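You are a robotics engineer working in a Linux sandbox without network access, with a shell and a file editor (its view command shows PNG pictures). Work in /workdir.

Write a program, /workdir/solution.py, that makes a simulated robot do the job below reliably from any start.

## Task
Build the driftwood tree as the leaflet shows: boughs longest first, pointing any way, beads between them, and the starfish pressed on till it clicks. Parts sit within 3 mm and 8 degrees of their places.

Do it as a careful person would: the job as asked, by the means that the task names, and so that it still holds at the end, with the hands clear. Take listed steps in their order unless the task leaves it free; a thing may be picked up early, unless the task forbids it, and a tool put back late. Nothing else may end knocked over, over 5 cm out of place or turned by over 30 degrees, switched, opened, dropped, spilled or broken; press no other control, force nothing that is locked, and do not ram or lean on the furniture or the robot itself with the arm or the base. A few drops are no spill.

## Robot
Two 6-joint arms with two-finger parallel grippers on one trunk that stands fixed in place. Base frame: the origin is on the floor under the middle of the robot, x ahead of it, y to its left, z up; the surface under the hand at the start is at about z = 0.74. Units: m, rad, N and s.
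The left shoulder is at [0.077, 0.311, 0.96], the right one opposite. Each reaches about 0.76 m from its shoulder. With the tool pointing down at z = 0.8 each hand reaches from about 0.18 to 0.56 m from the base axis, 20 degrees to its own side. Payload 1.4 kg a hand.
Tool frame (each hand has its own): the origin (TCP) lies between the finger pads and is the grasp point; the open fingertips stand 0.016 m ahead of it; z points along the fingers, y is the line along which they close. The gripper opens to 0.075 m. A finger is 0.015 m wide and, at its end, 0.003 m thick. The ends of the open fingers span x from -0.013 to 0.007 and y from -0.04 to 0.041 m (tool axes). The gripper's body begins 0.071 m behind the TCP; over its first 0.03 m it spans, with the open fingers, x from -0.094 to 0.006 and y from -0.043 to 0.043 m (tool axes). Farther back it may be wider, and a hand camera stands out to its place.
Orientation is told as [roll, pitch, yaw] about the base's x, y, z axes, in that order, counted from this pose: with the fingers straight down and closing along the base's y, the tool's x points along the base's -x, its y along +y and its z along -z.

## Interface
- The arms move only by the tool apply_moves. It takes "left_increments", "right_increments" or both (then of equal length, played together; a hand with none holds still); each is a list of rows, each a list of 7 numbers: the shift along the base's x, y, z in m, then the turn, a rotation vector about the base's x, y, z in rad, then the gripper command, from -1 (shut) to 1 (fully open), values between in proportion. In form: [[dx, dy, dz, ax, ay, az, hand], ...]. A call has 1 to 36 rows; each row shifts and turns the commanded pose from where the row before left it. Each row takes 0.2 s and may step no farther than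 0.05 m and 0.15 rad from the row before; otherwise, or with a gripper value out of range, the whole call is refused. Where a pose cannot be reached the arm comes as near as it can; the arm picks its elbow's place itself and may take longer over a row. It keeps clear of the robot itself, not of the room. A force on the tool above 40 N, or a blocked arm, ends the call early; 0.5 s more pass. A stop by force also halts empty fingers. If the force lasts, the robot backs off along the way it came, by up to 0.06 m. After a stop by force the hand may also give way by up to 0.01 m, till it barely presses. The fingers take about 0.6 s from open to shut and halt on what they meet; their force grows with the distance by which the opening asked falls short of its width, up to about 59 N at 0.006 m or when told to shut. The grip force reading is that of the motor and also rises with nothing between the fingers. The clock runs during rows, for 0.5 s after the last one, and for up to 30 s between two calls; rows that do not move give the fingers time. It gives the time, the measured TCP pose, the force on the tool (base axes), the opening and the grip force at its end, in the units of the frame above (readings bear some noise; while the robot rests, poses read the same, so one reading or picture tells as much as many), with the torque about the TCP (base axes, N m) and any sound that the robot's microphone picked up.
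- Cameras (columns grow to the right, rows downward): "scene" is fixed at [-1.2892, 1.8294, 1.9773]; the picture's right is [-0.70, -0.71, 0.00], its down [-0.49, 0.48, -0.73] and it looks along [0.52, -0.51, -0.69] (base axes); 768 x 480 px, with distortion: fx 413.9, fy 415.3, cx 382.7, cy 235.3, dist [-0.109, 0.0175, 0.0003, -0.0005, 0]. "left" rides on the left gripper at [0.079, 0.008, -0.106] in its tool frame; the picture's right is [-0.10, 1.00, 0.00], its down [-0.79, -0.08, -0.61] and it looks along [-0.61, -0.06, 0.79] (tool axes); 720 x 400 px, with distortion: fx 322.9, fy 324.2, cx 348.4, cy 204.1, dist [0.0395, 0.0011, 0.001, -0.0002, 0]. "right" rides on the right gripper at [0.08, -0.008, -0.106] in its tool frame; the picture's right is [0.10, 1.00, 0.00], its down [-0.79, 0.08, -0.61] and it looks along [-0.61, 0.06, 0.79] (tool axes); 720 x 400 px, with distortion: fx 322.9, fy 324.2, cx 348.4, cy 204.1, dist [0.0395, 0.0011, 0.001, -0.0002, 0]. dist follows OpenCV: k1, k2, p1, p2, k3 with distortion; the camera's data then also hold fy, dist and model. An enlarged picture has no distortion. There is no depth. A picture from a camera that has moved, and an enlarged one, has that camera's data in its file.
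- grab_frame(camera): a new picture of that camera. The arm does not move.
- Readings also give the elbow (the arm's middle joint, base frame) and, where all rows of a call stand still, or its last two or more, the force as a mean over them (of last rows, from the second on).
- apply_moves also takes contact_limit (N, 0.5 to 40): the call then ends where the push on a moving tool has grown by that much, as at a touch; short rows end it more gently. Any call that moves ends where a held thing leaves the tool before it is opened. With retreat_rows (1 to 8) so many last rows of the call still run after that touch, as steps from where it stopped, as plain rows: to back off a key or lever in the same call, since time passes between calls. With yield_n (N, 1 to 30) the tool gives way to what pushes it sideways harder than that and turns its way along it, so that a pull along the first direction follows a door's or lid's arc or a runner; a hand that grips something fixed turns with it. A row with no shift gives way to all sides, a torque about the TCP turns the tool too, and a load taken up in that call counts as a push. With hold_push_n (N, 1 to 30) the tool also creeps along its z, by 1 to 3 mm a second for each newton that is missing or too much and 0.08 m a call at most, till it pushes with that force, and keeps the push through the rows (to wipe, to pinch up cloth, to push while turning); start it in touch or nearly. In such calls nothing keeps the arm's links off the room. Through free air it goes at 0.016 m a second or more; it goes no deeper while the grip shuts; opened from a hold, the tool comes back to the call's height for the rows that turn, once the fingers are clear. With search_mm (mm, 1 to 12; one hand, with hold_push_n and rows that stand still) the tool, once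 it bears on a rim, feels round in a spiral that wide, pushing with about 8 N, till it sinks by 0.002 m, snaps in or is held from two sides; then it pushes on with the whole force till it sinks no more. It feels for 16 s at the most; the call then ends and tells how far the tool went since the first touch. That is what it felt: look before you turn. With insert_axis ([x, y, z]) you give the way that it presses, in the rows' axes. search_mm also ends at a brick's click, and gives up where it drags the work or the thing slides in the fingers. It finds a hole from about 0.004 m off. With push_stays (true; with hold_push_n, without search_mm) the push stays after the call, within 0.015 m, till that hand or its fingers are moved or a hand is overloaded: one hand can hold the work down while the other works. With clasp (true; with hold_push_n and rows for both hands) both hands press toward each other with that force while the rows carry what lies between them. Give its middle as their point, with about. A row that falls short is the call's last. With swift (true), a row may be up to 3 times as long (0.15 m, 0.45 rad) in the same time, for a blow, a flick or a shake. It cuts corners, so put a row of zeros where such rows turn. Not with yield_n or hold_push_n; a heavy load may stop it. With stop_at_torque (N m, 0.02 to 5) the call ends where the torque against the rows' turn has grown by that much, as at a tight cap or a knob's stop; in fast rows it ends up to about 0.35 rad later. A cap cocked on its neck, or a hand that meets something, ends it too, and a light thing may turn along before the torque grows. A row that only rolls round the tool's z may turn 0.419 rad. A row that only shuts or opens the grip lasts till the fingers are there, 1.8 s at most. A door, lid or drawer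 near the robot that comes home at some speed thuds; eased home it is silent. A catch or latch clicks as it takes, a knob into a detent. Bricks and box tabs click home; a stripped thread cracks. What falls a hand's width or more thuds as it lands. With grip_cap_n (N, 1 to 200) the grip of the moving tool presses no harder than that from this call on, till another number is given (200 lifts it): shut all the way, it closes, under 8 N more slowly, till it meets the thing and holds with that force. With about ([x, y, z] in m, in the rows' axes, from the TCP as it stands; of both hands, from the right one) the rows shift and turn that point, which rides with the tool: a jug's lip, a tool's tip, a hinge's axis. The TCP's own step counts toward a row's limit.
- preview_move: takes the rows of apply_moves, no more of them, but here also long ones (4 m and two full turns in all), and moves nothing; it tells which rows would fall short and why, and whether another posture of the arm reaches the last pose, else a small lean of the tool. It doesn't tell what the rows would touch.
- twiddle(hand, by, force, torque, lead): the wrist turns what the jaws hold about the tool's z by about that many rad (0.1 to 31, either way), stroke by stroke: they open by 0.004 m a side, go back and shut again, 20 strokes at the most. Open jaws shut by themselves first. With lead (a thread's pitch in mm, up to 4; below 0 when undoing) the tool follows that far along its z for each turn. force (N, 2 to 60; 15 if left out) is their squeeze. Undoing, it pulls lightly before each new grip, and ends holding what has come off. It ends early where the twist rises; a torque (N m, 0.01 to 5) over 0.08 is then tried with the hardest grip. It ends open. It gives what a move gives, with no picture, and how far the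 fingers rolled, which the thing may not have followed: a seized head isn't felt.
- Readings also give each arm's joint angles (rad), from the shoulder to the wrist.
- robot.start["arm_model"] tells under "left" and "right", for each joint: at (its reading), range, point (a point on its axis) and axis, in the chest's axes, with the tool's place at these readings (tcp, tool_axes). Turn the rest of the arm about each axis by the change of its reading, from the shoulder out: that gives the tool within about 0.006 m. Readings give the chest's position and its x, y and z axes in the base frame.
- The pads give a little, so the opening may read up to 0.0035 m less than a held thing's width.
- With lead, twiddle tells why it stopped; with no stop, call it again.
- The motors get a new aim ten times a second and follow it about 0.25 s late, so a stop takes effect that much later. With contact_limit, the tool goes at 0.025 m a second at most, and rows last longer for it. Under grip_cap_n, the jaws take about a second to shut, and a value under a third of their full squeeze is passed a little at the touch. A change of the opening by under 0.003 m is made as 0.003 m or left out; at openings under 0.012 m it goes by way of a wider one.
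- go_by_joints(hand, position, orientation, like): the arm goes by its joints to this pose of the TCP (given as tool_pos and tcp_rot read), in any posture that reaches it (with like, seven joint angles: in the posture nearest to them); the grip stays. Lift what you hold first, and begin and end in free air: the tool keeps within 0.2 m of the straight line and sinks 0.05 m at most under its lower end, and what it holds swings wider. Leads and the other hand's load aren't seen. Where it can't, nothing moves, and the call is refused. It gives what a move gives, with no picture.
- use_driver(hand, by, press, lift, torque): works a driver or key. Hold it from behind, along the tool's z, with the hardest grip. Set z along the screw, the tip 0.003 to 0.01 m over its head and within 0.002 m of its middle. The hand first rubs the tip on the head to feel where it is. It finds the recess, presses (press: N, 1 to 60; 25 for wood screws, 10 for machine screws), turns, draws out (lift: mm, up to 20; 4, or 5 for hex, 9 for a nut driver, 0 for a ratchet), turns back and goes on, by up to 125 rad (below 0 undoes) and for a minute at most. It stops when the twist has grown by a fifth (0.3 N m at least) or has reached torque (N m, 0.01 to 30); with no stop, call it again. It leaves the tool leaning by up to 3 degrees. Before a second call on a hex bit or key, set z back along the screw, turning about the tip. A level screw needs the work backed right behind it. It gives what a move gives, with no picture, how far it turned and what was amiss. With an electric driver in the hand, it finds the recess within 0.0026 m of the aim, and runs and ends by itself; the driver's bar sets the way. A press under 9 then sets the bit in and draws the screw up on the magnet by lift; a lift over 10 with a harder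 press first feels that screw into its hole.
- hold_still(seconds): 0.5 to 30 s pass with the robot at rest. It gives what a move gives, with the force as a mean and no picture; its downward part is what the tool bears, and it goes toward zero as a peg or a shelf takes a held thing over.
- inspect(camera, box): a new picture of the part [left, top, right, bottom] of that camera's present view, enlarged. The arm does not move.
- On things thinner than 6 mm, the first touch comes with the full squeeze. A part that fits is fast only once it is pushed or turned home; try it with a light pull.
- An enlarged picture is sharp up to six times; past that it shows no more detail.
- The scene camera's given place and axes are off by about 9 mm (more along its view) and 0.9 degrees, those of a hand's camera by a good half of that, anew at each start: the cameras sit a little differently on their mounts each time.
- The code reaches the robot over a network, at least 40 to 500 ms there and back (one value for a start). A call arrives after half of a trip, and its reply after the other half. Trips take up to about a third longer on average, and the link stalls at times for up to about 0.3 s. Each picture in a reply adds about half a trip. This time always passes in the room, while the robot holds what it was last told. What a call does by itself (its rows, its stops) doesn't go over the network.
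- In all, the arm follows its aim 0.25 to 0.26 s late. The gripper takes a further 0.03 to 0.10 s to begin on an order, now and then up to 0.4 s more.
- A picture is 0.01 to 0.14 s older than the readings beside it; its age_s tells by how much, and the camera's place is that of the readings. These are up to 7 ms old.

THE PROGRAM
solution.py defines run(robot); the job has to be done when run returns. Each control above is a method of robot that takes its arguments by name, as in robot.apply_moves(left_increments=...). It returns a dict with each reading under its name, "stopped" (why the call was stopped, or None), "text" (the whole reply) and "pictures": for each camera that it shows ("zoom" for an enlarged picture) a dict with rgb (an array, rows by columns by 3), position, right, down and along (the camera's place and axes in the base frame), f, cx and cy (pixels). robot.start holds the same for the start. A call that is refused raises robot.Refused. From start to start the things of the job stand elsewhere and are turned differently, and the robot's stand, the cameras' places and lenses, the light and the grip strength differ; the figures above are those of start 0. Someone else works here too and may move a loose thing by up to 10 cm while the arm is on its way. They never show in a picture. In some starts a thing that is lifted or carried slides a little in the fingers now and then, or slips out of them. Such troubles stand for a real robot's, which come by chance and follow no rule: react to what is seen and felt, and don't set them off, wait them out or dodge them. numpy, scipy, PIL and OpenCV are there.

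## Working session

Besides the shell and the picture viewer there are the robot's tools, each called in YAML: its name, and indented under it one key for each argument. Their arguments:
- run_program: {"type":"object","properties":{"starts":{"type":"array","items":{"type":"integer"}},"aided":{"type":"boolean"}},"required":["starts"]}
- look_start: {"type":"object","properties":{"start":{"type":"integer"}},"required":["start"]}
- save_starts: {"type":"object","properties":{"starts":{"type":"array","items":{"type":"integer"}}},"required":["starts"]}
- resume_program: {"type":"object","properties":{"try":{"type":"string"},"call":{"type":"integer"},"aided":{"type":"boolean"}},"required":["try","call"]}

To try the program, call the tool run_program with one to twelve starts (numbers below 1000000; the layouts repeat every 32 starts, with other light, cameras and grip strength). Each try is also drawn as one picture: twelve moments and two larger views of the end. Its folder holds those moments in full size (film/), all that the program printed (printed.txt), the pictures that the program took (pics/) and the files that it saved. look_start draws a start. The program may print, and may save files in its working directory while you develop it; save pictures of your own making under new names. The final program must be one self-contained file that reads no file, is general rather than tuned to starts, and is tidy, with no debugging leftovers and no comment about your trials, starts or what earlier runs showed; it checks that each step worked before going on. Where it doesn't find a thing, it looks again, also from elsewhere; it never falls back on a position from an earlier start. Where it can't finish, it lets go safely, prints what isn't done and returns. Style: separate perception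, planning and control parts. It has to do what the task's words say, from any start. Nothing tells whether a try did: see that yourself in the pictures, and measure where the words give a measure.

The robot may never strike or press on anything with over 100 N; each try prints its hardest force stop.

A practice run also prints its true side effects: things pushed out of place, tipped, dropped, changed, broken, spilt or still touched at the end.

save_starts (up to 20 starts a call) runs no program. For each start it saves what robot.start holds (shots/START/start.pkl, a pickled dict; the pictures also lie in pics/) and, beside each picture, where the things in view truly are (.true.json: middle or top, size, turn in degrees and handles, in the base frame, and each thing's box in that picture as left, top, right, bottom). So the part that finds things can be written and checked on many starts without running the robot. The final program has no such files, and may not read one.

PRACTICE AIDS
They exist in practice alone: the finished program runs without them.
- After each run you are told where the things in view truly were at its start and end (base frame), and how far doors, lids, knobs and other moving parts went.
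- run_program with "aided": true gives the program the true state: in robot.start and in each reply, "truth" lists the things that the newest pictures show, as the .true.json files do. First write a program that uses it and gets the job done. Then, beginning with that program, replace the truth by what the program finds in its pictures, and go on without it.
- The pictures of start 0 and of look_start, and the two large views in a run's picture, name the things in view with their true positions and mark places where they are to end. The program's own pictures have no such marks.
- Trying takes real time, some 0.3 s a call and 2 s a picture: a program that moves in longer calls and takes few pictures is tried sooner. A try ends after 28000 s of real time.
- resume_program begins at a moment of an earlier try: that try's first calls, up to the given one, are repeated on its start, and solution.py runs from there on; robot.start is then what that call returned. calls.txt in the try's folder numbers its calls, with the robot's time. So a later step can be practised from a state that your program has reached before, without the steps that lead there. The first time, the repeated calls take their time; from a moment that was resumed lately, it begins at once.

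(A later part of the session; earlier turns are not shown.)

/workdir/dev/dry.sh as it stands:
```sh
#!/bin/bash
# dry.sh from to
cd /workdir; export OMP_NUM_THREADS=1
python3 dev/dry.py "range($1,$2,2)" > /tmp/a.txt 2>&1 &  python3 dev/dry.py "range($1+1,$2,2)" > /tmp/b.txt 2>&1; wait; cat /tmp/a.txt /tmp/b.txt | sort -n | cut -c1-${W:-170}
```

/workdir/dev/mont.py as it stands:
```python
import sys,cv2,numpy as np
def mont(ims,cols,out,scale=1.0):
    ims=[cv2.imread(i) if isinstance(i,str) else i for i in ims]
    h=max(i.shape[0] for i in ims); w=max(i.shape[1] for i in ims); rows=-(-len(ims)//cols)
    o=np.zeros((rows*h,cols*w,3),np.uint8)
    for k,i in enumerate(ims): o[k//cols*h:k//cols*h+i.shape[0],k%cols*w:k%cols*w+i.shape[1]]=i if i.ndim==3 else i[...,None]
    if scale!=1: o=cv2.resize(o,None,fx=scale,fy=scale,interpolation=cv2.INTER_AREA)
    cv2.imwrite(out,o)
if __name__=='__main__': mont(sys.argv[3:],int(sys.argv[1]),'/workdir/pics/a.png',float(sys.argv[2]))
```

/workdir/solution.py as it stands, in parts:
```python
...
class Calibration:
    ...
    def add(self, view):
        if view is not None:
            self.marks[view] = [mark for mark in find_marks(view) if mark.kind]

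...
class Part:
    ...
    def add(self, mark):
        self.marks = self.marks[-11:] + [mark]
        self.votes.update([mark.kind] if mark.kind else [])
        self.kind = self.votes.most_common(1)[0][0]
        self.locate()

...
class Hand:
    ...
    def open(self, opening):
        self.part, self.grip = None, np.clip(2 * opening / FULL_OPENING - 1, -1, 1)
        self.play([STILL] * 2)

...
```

```bash
cd /workdir; ls; ls dev
```

```text
__pycache__
dev
pics
runs
shots
solution.py
src
start0
D.pkl
build.sh
c80.py
c81.py
c82.py
c83.py
c84.py
c85.py
c86.py
cal1.pkl
cal1.py
cal2.py
cals.pkl
cands.pkl
dry.py
dry.sh
e1.py
e10.py
e11.py
e12.py
e13.py
e14.py
e15.py
e16.py
e17.py
e18.py
e19.py
e2.py
e20.py
e21.py
e22.py
e23.py
e24.py
e25.py
e3.py
e30.py
e31.py
e32.py
e32a.py
e4.py
e5.py
e6.py
e7.py
e8.py
e9.py
fake.py
gauge.pkl
gtcal.pkl
gtcal.py
h.py
kin.py
lay.pkl
ld.py
log.py
lst.py
lying.pkl
m.sh
map.pkl
marks22.pkl
marks22b.pkl
mont.py
moved.py
p1.py
pnp0.py
rows.pkl
s.sh
s164.pkl
sees.py
sol_030.py
sol_031.py
sol_036.py
sol_037.py
sol_043.py
sol_045.py
sol_048.py
sol_053.py
sol_final_a.py
sol_final_b.py
sol_final_c.py
sol_final_d.py
src_037
src_061
src_armpinch
src_final_b
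src_final_c
src_final_d
stack.py
starfit.pkl
sub.py
t1.py
t10.py
t11.py
t12.py
t13.py
t14.py
t15.py
t16.py
t17.py
t18.py
t19.py
t2.py
t20.py
t21.py
t22.py
t23.py
t24.py
t25.py
t26.py
t27.py
t28.py
t29.py
t3.py
t30.py
t31.py
t32.py
t33.py
t34.py
t35.py
t36.py
t37.py
t38.py
t39.py
t4.py
t40.py
t41.py
t42.py
t43.py
t44.py
t45.py
t46.py
t47.py
t48.py
t49.py
t5.py
t50.py
t51.py
t52.py
t53.py
t54.py
t55.py
t56.py
t57.py
t58.py
t59.py
t6.py
t60.py
t61.py
t62.py
t63.py
t64.py
t65.py
t66.py
t67.py
t68.py
t69.py
t7.py
t70.py
t71.py
t72.py
t8.py
t80.py
t81.py
t82.py
t83.py
t84.py
t85.py
t9.py
t_ik.py
tilt.pkl
v.py
```

```bash
cd /workdir && cp solution.py dev/sol_final_e.py && rm -rf dev/src_final_e && cp -r src dev/src_final_e && cat > /tmp/unused.py <<'E'
import ast,re,collections
src=open('/workdir/solution.py').read()
t=ast.parse(src)
names=collections.Counter(re.findall(r'[A-Za-z_][A-Za-z_0-9]*',src))
defs=set()
for n in ast.walk(t):
    if isinstance(n,(ast.FunctionDef,ast.ClassDef)): defs.add(n.name)
for n in t.body:
    if isinstance(n,ast.Assign):
        for x in ast.walk(n.targets[0]):
            if isinstance(x,ast.Name): defs.add(x.id)
    if isinstance(n,(ast.Import,ast.ImportFrom)):
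        for a in n.names: defs.add((a.asname or a.name).split('.')[0])
print('unused',[d for d in defs if names[d]<2 and not d.startswith('__')])
# undefined globals
import builtins,symtable
top=symtable.symtable(src,'s','exec')
g={s.get_name() for s in top.get_symbols() if s.is_assigned() or s.is_imported() or s.is_namespace()}
def walk(tb):
    for s in tb.get_symbols():
        if s.is_global() and s.is_referenced() and s.get_name() not in g and not hasattr(builtins,s.get_name()): print('undefined',tb.get_name(),s.get_name())
        if tb.get_type()=='function' and s.is_local() and s.is_assigned() and not s.is_referenced() and not s.is_parameter() and s.get_name() not in ('_',) and not any(s.get_name() in [x.get_name() for x in c.get_symbols()] for c in tb.get_children()): print('unused local',tb.get_name(),s.get_name())
    for c in tb.get_children(): walk(c)
walk(top)
E
python3 /tmp/unused.py; time dev/dry.sh 0 4; time STAND=1 dev/dry.sh 0 2
```

```text
unused []
unused local find_slanted_hole tones
unused local find_slanted_hole core
unused local find_slanted_hole inner
unused local find_slanted_hole near
unused local find_slanted_hole far
unused local find_slanted_hole sectors
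unused local finger_outline end
unused local finger_outline root
unused local _paired inner
unused local _paired outer
unused local lying_hints points
unused local lying_hints normals
unused local lying_hints facing
unused local _edges aside
unused local pallor inside
unused local _misfits place
unused local doubled_boughs pairs
unused local doubled_boughs spare
unused local infer_odd_boughs pairs
unused local detours back
unused local plan_route a
unused local star_grasp half
unused local square_grasps rise
unused local square_grasps ahead
unused local grasp_options stretch
unused local seats height
unused local seats ahead
unused local strays roll
unused local _bear_down strayed
unused local choose wanted
unused local choose doubled
unused local choose places
0 OK 34 25s (relay star@15) lean0
1 OK 34 28s (relay star@15) lean0
2 OK 34 26s (relay star@15) lean0
3 OK 34 29s (relay star@15) noview:look_down:<genex lean0
0 OK 32 28s S[-0.06 -0.15]0 (relay bough@12)
1 OK 32 29s S[-0.06 -0.16]0 (relay bough@12)
real	0m57.348s
user	1m47.669s
sys	0m0.104s

real	0m29.834s
user	0m57.172s
sys	0m0.128s
```

```bash
cd /workdir && cat > /tmp/unused2.py <<'E'
import ast
t=ast.parse(open('/workdir/solution.py').read())
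for f in ast.walk(t):
    if isinstance(f,ast.FunctionDef):
        st={n.id for n in ast.walk(f) if isinstance(n,ast.Name) and isinstance(n.ctx,ast.Store)}
        ld={n.id for n in ast.walk(f) if isinstance(n,ast.Name) and isinstance(n.ctx,ast.Load)}
        args={a.arg for a in f.args.args}-{'self','cls'}
        u=[x for x in (st|args)-ld if x!='_']
        if u: print(f.name,f.lineno,u)
E
python3 /tmp/unused2.py; ls runs | sed 's/.*start//' | sort -n | uniq | tr '\n' ' '
```

```text
0 1 2 3 4 5 6 9 11 14 16 17 19 20 21 22 23 24 25 26 27 28 29 30 31 33 34 36 37 38 39 40 41 42 43 44 45 46 47 48 49 50 51 58 63 65 66 67 69 72 74 75 76 77 78 80 83 90 96 97 98 99 100 101 102 103 104 105 106 107 108 109 110 112 116 119 122 127 128 129 131 133 135 136 137 139 141 142 145 147 149 155 162 163 164 171 174 186 
```

run_program:
  starts: [166,170,172,175,178,196]

```text
start 166: the program ran to its end; ended at 1659 s after 605 calls; force stops 0; side effects: none; picture: runs/074_start166/film.png
truly, at the start (base frame, m): driftwood bough middle [0.517, -0.191, 0.755], turned 4.0 degrees; teal glass bead middle [0.497, 0.297, 0.754], turned -93.0 degrees; driftwood bough middle [0.51, 0.47, 0.755], turned -5.0 degrees; teal glass bead middle [0.44, -0.136, 0.754], turned -88.0 degrees; driftwood bough middle [0.532, 0.353, 0.755], turned -2.0 degrees; teal glass bead middle [0.418, 0.417, 0.754], turned -93.0 degrees; driftwood bough middle [0.549, -0.074, 0.755], turned 4.0 degrees; green glass bead middle [0.428, -0.079, 0.754], turned -88.0 degrees; driftwood bough middle [0.56, -0.131, 0.755], turned 0.0 degrees; green glass bead middle [0.411, 0.359, 0.754], turned -93.0 degrees; driftwood bough middle [0.563, 0.41, 0.755], turned -2.0 degrees;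 white glass bead middle [0.473, 0.414, 0.754], turned -93.0 degrees; driftwood bough middle [0.572, -0.015, 0.755], turned 4.0 degrees; white glass bead middle [0.421, 0.285, 0.754], turned 5.0 degrees; driftwood bough middle [0.574, 0.293, 0.755], turned -5.0 degrees; starfish topper middle [0.383, -0.03, 0.751], turned 22.0 degrees
truly, at the end (base frame, m): driftwood bough middle [0.508, 0.146, 0.777], turned 46.0 degrees; teal glass bead middle [0.507, 0.145, 0.816], turned -111.0 degrees; driftwood bough middle [0.508, 0.145, 0.803], turned -17.0 degrees; teal glass bead middle [0.508, 0.145, 0.841], turned -57.0 degrees; driftwood bough middle [0.508, 0.145, 0.829], turned -20.0 degrees; teal glass bead middle [0.508, 0.145, 0.79], turned -130.0 degrees; driftwood bough middle [0.508, 0.145, 0.854], turned -22.0 degrees; green glass bead middle [0.508, 0.146, 0.893], turned -63.0 degrees; driftwood bough middle [0.508, 0.146, 0.88], turned -18.0 degrees; green glass bead middle [0.508, 0.146, 0.867], turned -123.0 degrees; driftwood bough middle [0.508, 0.144, 0.906], turned -18.0 degrees; white glass bead middle [0.508, 0.146, 0.945], turned -130.0 degrees; driftwood bough middle [0.508, 0.145, 0.932], turned -16.0 degrees; white glass bead middle [0.508, 0.145, 0.919], turned -12.0 degrees; driftwood bough middle [0.508, 0.145, 0.958], turned -17.0 degrees; starfish topper middle [0.508, 0.144, 1.003], turned 82.0 degrees
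The tree is built, and the starfish has clicked home.

start 170: the program ran to its end; ended at 1741 s after 583 calls; force stops 0; side effects: none; picture: runs/074_start170/film.png
truly, at the start (base frame, m): driftwood bough middle [0.531, -0.202, 0.755], turned 4.0 degrees; teal glass bead middle [0.514, 0.305, 0.754], turned -89.0 degrees; driftwood bough middle [0.517, 0.479, 0.755], turned -1.0 degrees; teal glass bead middle [0.454, -0.147, 0.754], turned -88.0 degrees; driftwood bough middle [0.545, 0.364, 0.755], turned 2.0 degrees; teal glass bead middle [0.427, 0.42, 0.754], turned -89.0 degrees; driftwood bough middle [0.563, -0.085, 0.755], turned 4.0 degrees; green glass bead middle [0.442, -0.089, 0.754], turned -88.0 degrees; driftwood bough middle [0.574, -0.142, 0.755], turned 0.0 degrees; green glass bead middle [0.424, 0.362, 0.754], turned -89.0 degrees; driftwood bough middle [0.572, 0.422, 0.755], turned 2.0 degrees; white glass bead middle [0.482, 0.421, 0.754], turned -89.0 degrees; driftwood bough middle [0.587, -0.026, 0.755], turned 4.0 degrees; white glass bead middle [0.449, 0.305, 0.754], turned -89.0 degrees; driftwood bough middle [0.591, 0.306, 0.755], turned -1.0 degrees; starfish topper middle [0.431, -0.029, 0.756], turned 25.0 degrees
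truly, at the end (base frame, m): driftwood bough middle [0.508, 0.145, 0.777], turned 46.0 degrees; driftwood bough middle [0.508, 0.144, 0.803], turned -18.0 degrees; driftwood bough middle [0.508, 0.145, 0.829], turned -20.0 degrees; teal glass bead middle [0.508, 0.145, 0.79], turned -130.0 degrees; driftwood bough middle [0.508, 0.145, 0.854], turned -24.0 degrees; driftwood bough middle [0.508, 0.146, 0.88], turned -22.0 degrees; green glass bead middle [0.508, 0.145, 0.867], turned -120.0 degrees; driftwood bough middle [0.508, 0.145, 0.906], turned -18.0 degrees; white glass bead middle [0.508, 0.145, 0.945], turned -126.0 degrees; driftwood bough middle [0.508, 0.145, 0.932], turned -16.0 degrees; white glass bead middle [0.508, 0.145, 0.919], turned -109.0 degrees; driftwood bough middle [0.508, 0.145, 0.958], turned -18.0 degrees; starfish topper middle [0.508, 0.145, 1.003], turned 142.0 degrees; left driftwood board middle [0.518, 0.391, 0.744], turned -89.0 degrees; stone tree stand middle [0.508, 0.145, 0.862], turned -90.0 degrees
The tree is built, and the starfish has clicked home.

start 172: the program ran to its end; ended at 1728 s after 597 calls; force stops 0; side effects: none; picture: runs/074_start172/film.png
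truly, at the start (base frame, m): driftwood bough middle [0.51, -0.239, 0.755], turned 0.0 degrees; teal glass bead middle [0.483, 0.266, 0.754], turned -100.0 degrees; driftwood bough middle [0.518, 0.436, 0.755], turned -12.0 degrees; teal glass bead middle [0.45, -0.184, 0.754], turned -148.0 degrees; driftwood bough middle [0.525, 0.317, 0.755], turned -9.0 degrees; teal glass bead middle [0.419, 0.394, 0.754], turned -100.0 degrees; driftwood bough middle [0.55, -0.126, 0.755], turned 0.0 degrees; green glass bead middle [0.436, -0.13, 0.754], turned 48.0 degrees; driftwood bough middle [0.557, -0.183, 0.755], turned -4.0 degrees; green glass bead middle [0.405, 0.338, 0.754], turned -100.0 degrees; driftwood bough middle [0.562, 0.37, 0.755], turned -9.0 degrees; white glass bead middle [0.473, 0.385, 0.754], turned -100.0 degrees; driftwood bough middle [0.579, -0.069, 0.755], turned 0.0 degrees; white glass bead middle [0.409, 0.262, 0.754], turned -67.0 degrees; driftwood bough middle [0.559, 0.252, 0.755], turned -12.0 degrees; starfish topper middle [0.408, -0.064, 0.756], turned -3.0 degrees
truly, at the end (base frame, m): driftwood bough middle [0.507, 0.096, 0.777], turned 45.0 degrees; teal glass bead middle [0.508, 0.095, 0.816], turned -120.0 degrees; driftwood bough middle [0.508, 0.094, 0.803], turned -24.0 degrees; teal glass bead middle [0.508, 0.094, 0.841], turned -122.0 degrees; driftwood bough middle [0.508, 0.095, 0.829], turned -26.0 degrees; teal glass bead middle [0.508, 0.094, 0.79], turned -132.0 degrees; driftwood bough middle [0.508, 0.095, 0.854], turned 38.0 degrees; driftwood bough middle [0.508, 0.095, 0.88], turned 41.0 degrees; green glass bead middle [0.508, 0.094, 0.867], turned -133.0 degrees; driftwood bough middle [0.508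, 0.094, 0.906], turned -23.0 degrees; white glass bead middle [0.508, 0.095, 0.945], turned -137.0 degrees; driftwood bough middle [0.507, 0.095, 0.932], turned -24.0 degrees; white glass bead middle [0.509, 0.094, 0.919], turned -86.0 degrees; driftwood bough middle [0.508, 0.095, 0.958], turned -22.0 degrees; starfish topper middle [0.508, 0.094, 1.003], turned 64.0 degrees; left driftwood board middle [0.503, 0.35, 0.744], turned -100.0 degrees
The tree is built, and the starfish has clicked home.

start 175: the program ran to its end; ended at 1626 s after 580 calls; force stops 0; side effects: none; picture: runs/074_start175/film.png
truly, at the start (base frame, m): driftwood bough middle [0.487, -0.24, 0.755], turned 4.0 degrees; teal glass bead middle [0.46, 0.24, 0.754], turned -87.0 degrees; driftwood bough middle [0.457, 0.413, 0.755], turned 1.0 degrees; teal glass bead middle [0.402, -0.196, 0.754], turned -73.0 degrees; driftwood bough middle [0.49, 0.299, 0.755], turned 4.0 degrees; teal glass bead middle [0.37, 0.352, 0.754], turned -87.0 degrees; driftwood bough middle [0.519, -0.123, 0.755], turned 4.0 degrees; green glass bead middle [0.398, -0.128, 0.754], turned -88.0 degrees; driftwood bough middle [0.53, -0.18, 0.755], turned 0.0 degrees; green glass bead middle [0.369, 0.293, 0.754], turned -87.0 degrees; driftwood bough middle [0.515, 0.358, 0.755], turned 4.0 degrees; white glass bead middle [0.427, 0.368, 0.754], turned 17.0 degrees; driftwood bough middle [0.542, -0.064, 0.755], turned 4.0 degrees; white glass bead middle [0.395, 0.237, 0.754], turned -87.0 degrees; driftwood bough middle [0.537, 0.243, 0.755], turned 1.0 degrees; starfish topper middle [0.461, -0.057, 0.756], turned 91.0 degrees
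truly, at the end (base frame, m): driftwood bough middle [0.458, 0.095, 0.777], turned 47.0 degrees; teal glass bead middle [0.458, 0.094, 0.816], turned -103.0 degrees; driftwood bough middle [0.457, 0.095, 0.803], turned -26.0 degrees; driftwood bough middle [0.458, 0.095, 0.829], turned -28.0 degrees; teal glass bead middle [0.458, 0.095, 0.79], turned -125.0 degrees; driftwood bough middle [0.458, 0.095, 0.854], turned 41.0 degrees; driftwood bough middle [0.457, 0.095, 0.88], turned 47.0 degrees; green glass bead middle [0.457, 0.095, 0.893], turned -113.0 degrees; driftwood bough middle [0.459, 0.095, 0.906], turned -25.0 degrees; white glass bead middle [0.458, 0.094, 0.945], turned -20.0 degrees; driftwood bough middle [0.457, 0.095, 0.932], turned -26.0 degrees; white glass bead middle [0.457, 0.095, 0.919], turned -102.0 degrees; driftwood bough middle [0.458, 0.094, 0.958], turned -25.0 degrees; starfish topper middle [0.459, 0.095, 1.003], turned 157.0 degrees; left driftwood board middle [0.461, 0.326, 0.744], turned -87.0 degrees; right driftwood board middle [0.484, -0.153, 0.744], turned -88.0 degrees
With 1 parts on the rod: the teal is not where it was.
The tree is built, and the starfish has clicked home.

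start 178: the program ran to its end; ended at 1749 s after 626 calls; force stops 0; side effects: none; picture: runs/074_start178/film.png
truly, at the start (base frame, m): driftwood bough middle [0.517, -0.274, 0.755], turned -11.0 degrees; teal glass bead middle [0.498, 0.235, 0.754], turned -91.0 degrees; driftwood bough middle [0.507, 0.408, 0.755], turned -3.0 degrees; teal glass bead middle [0.457, -0.201, 0.754], turned -103.0 degrees; driftwood bough middle [0.532, 0.292, 0.755], turned 0.0 degrees; teal glass bead middle [0.416, 0.352, 0.754], turned -91.0 degrees; driftwood bough middle [0.579, -0.17, 0.755], turned -11.0 degrees; green glass bead middle [0.461, -0.142, 0.754], turned -103.0 degrees; driftwood bough middle [0.574, -0.228, 0.755], turned -15.0 degrees; green glass bead middle [0.411, 0.294, 0.754], turned -91.0 degrees; driftwood bough middle [0.561, 0.349, 0.755], turned 0.0 degrees; white glass bead middle [0.471, 0.351, 0.754], turned -91.0 degrees; driftwood bough middle [0.617, -0.119, 0.755], turned -11.0 degrees; white glass bead middle [0.433, 0.236, 0.754], turned -91.0 degrees; driftwood bough middle [0.575, 0.233, 0.755], turned -3.0 degrees; starfish topper middle [0.409, -0.1, 0.751], turned 87.0 degrees
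truly, at the end (base frame, m): driftwood bough middle [0.507, 0.046, 0.777], turned 40.0 degrees; teal glass bead middle [0.508, 0.045, 0.841], turned -115.0 degrees; driftwood bough middle [0.508, 0.045, 0.803], turned -29.0 degrees; teal glass bead middle [0.508, 0.044, 0.816], turned -80.0 degrees; driftwood bough middle [0.509, 0.045, 0.829], turned -31.0 degrees; teal glass bead middle [0.508, 0.045, 0.79], turned -130.0 degrees; driftwood bough middle [0.508, 0.045, 0.854], turned 34.0 degrees; green glass bead middle [0.507, 0.045, 0.893], turned -85.0 degrees; driftwood bough middle [0.507, 0.045, 0.88], turned 38.0 degrees; green glass bead middle [0.508, 0.045, 0.867], turned -120.0 degrees; driftwood bough middle [0.508, 0.045, 0.906], turned -30.0 degrees; white glass bead middle [0.508, 0.044, 0.945], turned -129.0 degrees; driftwood bough middle [0.508, 0.045, 0.932], turned 41.0 degrees; white glass bead middle [0.508, 0.046, 0.919], turned -110.0 degrees; driftwood bough middle [0.508, 0.045, 0.958], turned -29.0 degrees; starfish topper middle [0.508, 0.045, 1.003], turned 117.0 degrees
With 3 parts on the rod: the teal is not where it was.
The tree is built, and the starfish has clicked home.

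start 196: the program ran to its end; ended at 1835 s after 604 calls; force stops 0; side effects: none; picture: runs/074_start196/film.png
truly, at the start (base frame, m): driftwood bough middle [0.481, -0.242, 0.755], turned -4.0 degrees; teal glass bead middle [0.443, 0.245, 0.754], turned -117.0 degrees; driftwood bough middle [0.469, 0.421, 0.755], turned -4.0 degrees; teal glass bead middle [0.405, -0.183, 0.754], turned 31.0 degrees; driftwood bough middle [0.492, 0.305, 0.755], turned -1.0 degrees; teal glass bead middle [0.365, 0.36, 0.754], turned -136.0 degrees; driftwood bough middle [0.529, -0.132, 0.755], turned -4.0 degrees; green glass bead middle [0.409, -0.118, 0.754], turned -96.0 degrees; driftwood bough middle [0.532, -0.19, 0.755], turned -8.0 degrees; green glass bead middle [0.371, 0.309, 0.754], turned -92.0 degrees; driftwood bough middle [0.522, 0.362, 0.755], turned -1.0 degrees; white glass bead middle [0.432, 0.365, 0.754], turned -92.0 degrees; driftwood bough middle [0.562, -0.077, 0.755], turned -4.0 degrees; white glass bead middle [0.393, 0.251, 0.754], turned -92.0 degrees; driftwood bough middle [0.535, 0.245, 0.755], turned -4.0 degrees; starfish topper middle [0.364, -0.046, 0.751], turned 98.0 degrees
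truly, at the end (base frame, m): driftwood bough middle [0.457, 0.096, 0.777], turned 48.0 degrees; teal glass bead middle [0.459, 0.095, 0.841], turned -137.0 degrees; driftwood bough middle [0.458, 0.094, 0.803], turned -27.0 degrees; driftwood bough middle [0.458, 0.095, 0.829], turned -28.0 degrees; teal glass bead middle [0.459, 0.095, 0.816], turned -176.0 degrees; driftwood bough middle [0.458, 0.095, 0.854], turned 42.0 degrees; driftwood bough middle [0.457, 0.096, 0.88], turned 46.0 degrees; green glass bead middle [0.458, 0.094, 0.893], turned -122.0 degrees; driftwood bough middle [0.457, 0.095, 0.906], turned -25.0 degrees; white glass bead middle [0.459, 0.095, 0.945], turned -133.0 degrees; driftwood bough middle [0.458, 0.095, 0.932], turned -24.0 degrees; white glass bead middle [0.459, 0.095, 0.919], turned -110.0 degrees; driftwood bough middle [0.458, 0.095, 0.958], turned -22.0 degrees; starfish topper middle [0.458, 0.095, 1.003], turned 137.0 degrees; left driftwood board middle [0.466, 0.334, 0.744], turned -92.0 degrees; right driftwood board middle [0.491, -0.155, 0.744], turned -96.0 degrees
With 0 parts on the rod: the bough's hole and the rod are not to be seen together.
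The tree is built, and the starfish has clicked home.
```

```bash
cd /workdir && cmp solution.py dev/sol_final_e.py && echo same; cat dev/stack.py; ls runs | tail -8; ls runs/074_start170 runs/074_start170/film
```

```text
same
import json,glob,sys,os,numpy as np,cv2
sys.path.insert(0,'/workdir/dev')
from mont import mont
run,x,y=sys.argv[1],float(sys.argv[2]),float(sys.argv[3]); ims=[]
for f in sorted(glob.glob(f'/workdir/runs/{run}/pics/*zoom.json'),key=lambda f:int(os.path.basename(f).split('_')[0])):
    d=json.load(open(f)); im=None
    R=np.array([d['right'],d['down'],d['along']]); p=np.array(d['position'])
    r=np.array([(360-d['cx'])/d['f'],(200-d['cy'])/d['f'],1])@R
    t=(np.array([x,y])-p[:2])@r[:2]/(r[:2]@r[:2]); q=p+t*r
    if np.linalg.norm(q[:2]-[x,y])<.03 and -.62<r[2]/np.linalg.norm(r)<-.25 and t>0 and .75<q[2]<1 and d['f']>800:
        im=cv2.rotate(cv2.imread(f[:-5]+'.png'),cv2.ROTATE_180); w=im.shape[1]; im=np.ascontiguousarray(im[:,w//4:3*w//4]); cv2.putText(im,os.path.basename(f)[:3],(5,25),0,.9,(0,0,255),2); ims.append(im)
mont(ims,8,'/workdir/pics/a.png',.5); print(len(ims))
072_start164
073_start164
074_start166
074_start170
074_start172
074_start175
074_start178
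074_start196
runs/074_start170:
calls.txt
film
film.png
pics
printed.txt
solution.py

runs/074_start170/film:
00_0s.png
01_44s.png
02_112s.png
03_164s.png
04_274s.png
05_386s.png
06_597s.png
07_821s.png
08_1019s.png
09_1197s.png
10_1488s.png
11_1741s.png
```

View /workdir/runs/074_start170/film.png

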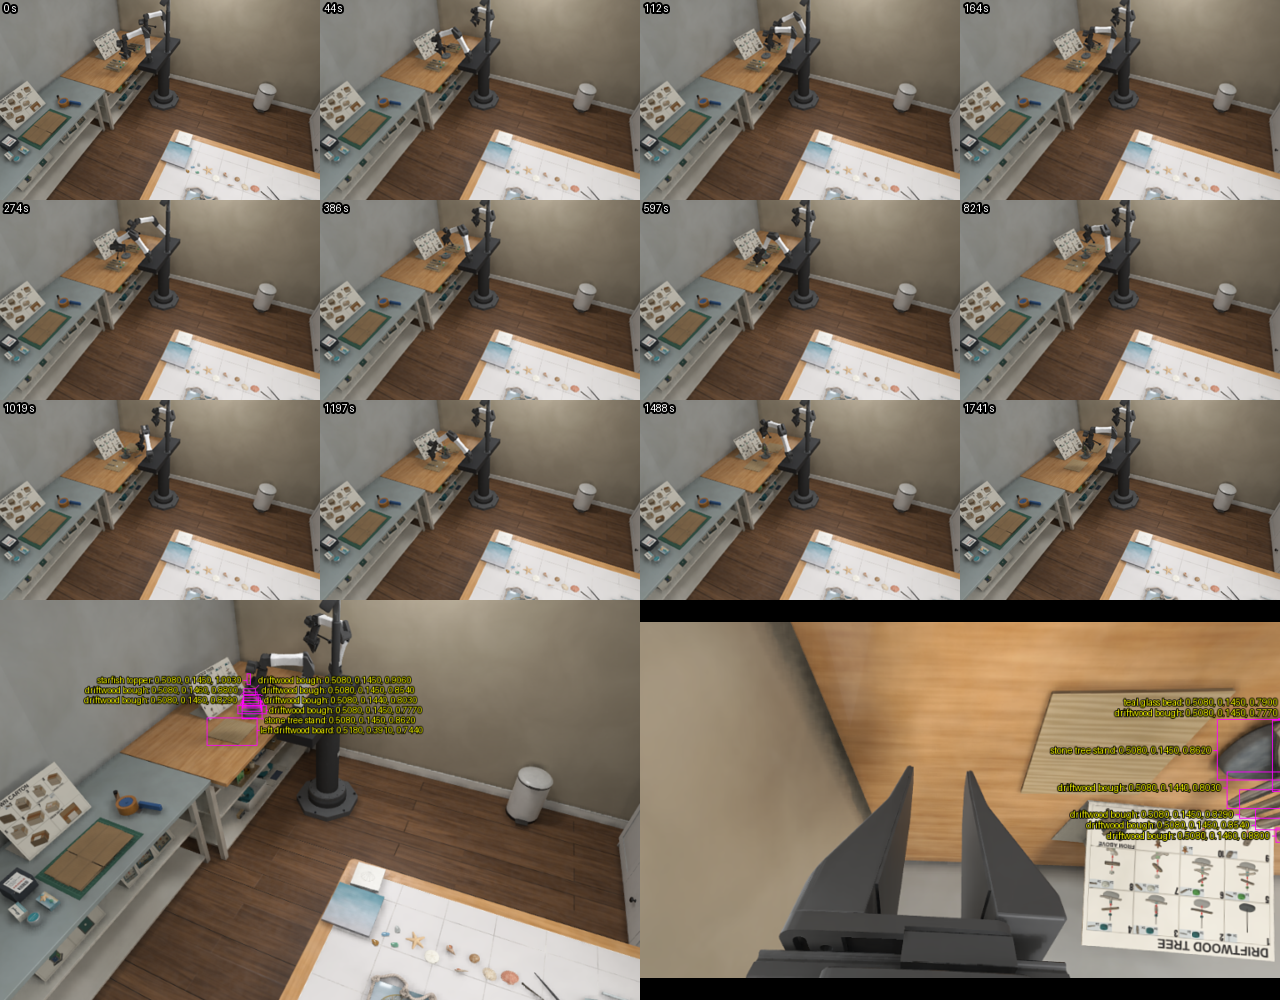

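```bash
cd /workdir && for a in "170 .508 .145" "172 .508 .095" "175 .458 .095" "196 .458 .095"; do set -- $a; python3 dev/stack.py 074_start$1 $2 $3; cp pics/a.png pics/stack_$1.png; done; python3 -c "
import cv2
for s in (170,172,175,196): print(cv2.imread(f'/workdir/pics/stack_{s}.png').shape)"
```

```text
15
15
15
15
(399, 1440, 3)
(399, 1440, 3)
(399, 1440, 3)
(399, 1440, 3)
```

```bash
cd /workdir && python3 -c "
import cv2,numpy as np
cv2.imwrite('pics/a.png',np.vstack([cv2.imread(f'/workdir/pics/stack_{s}.png') for s in (170,172,175,196)]))"
```

```text
(no output)
```

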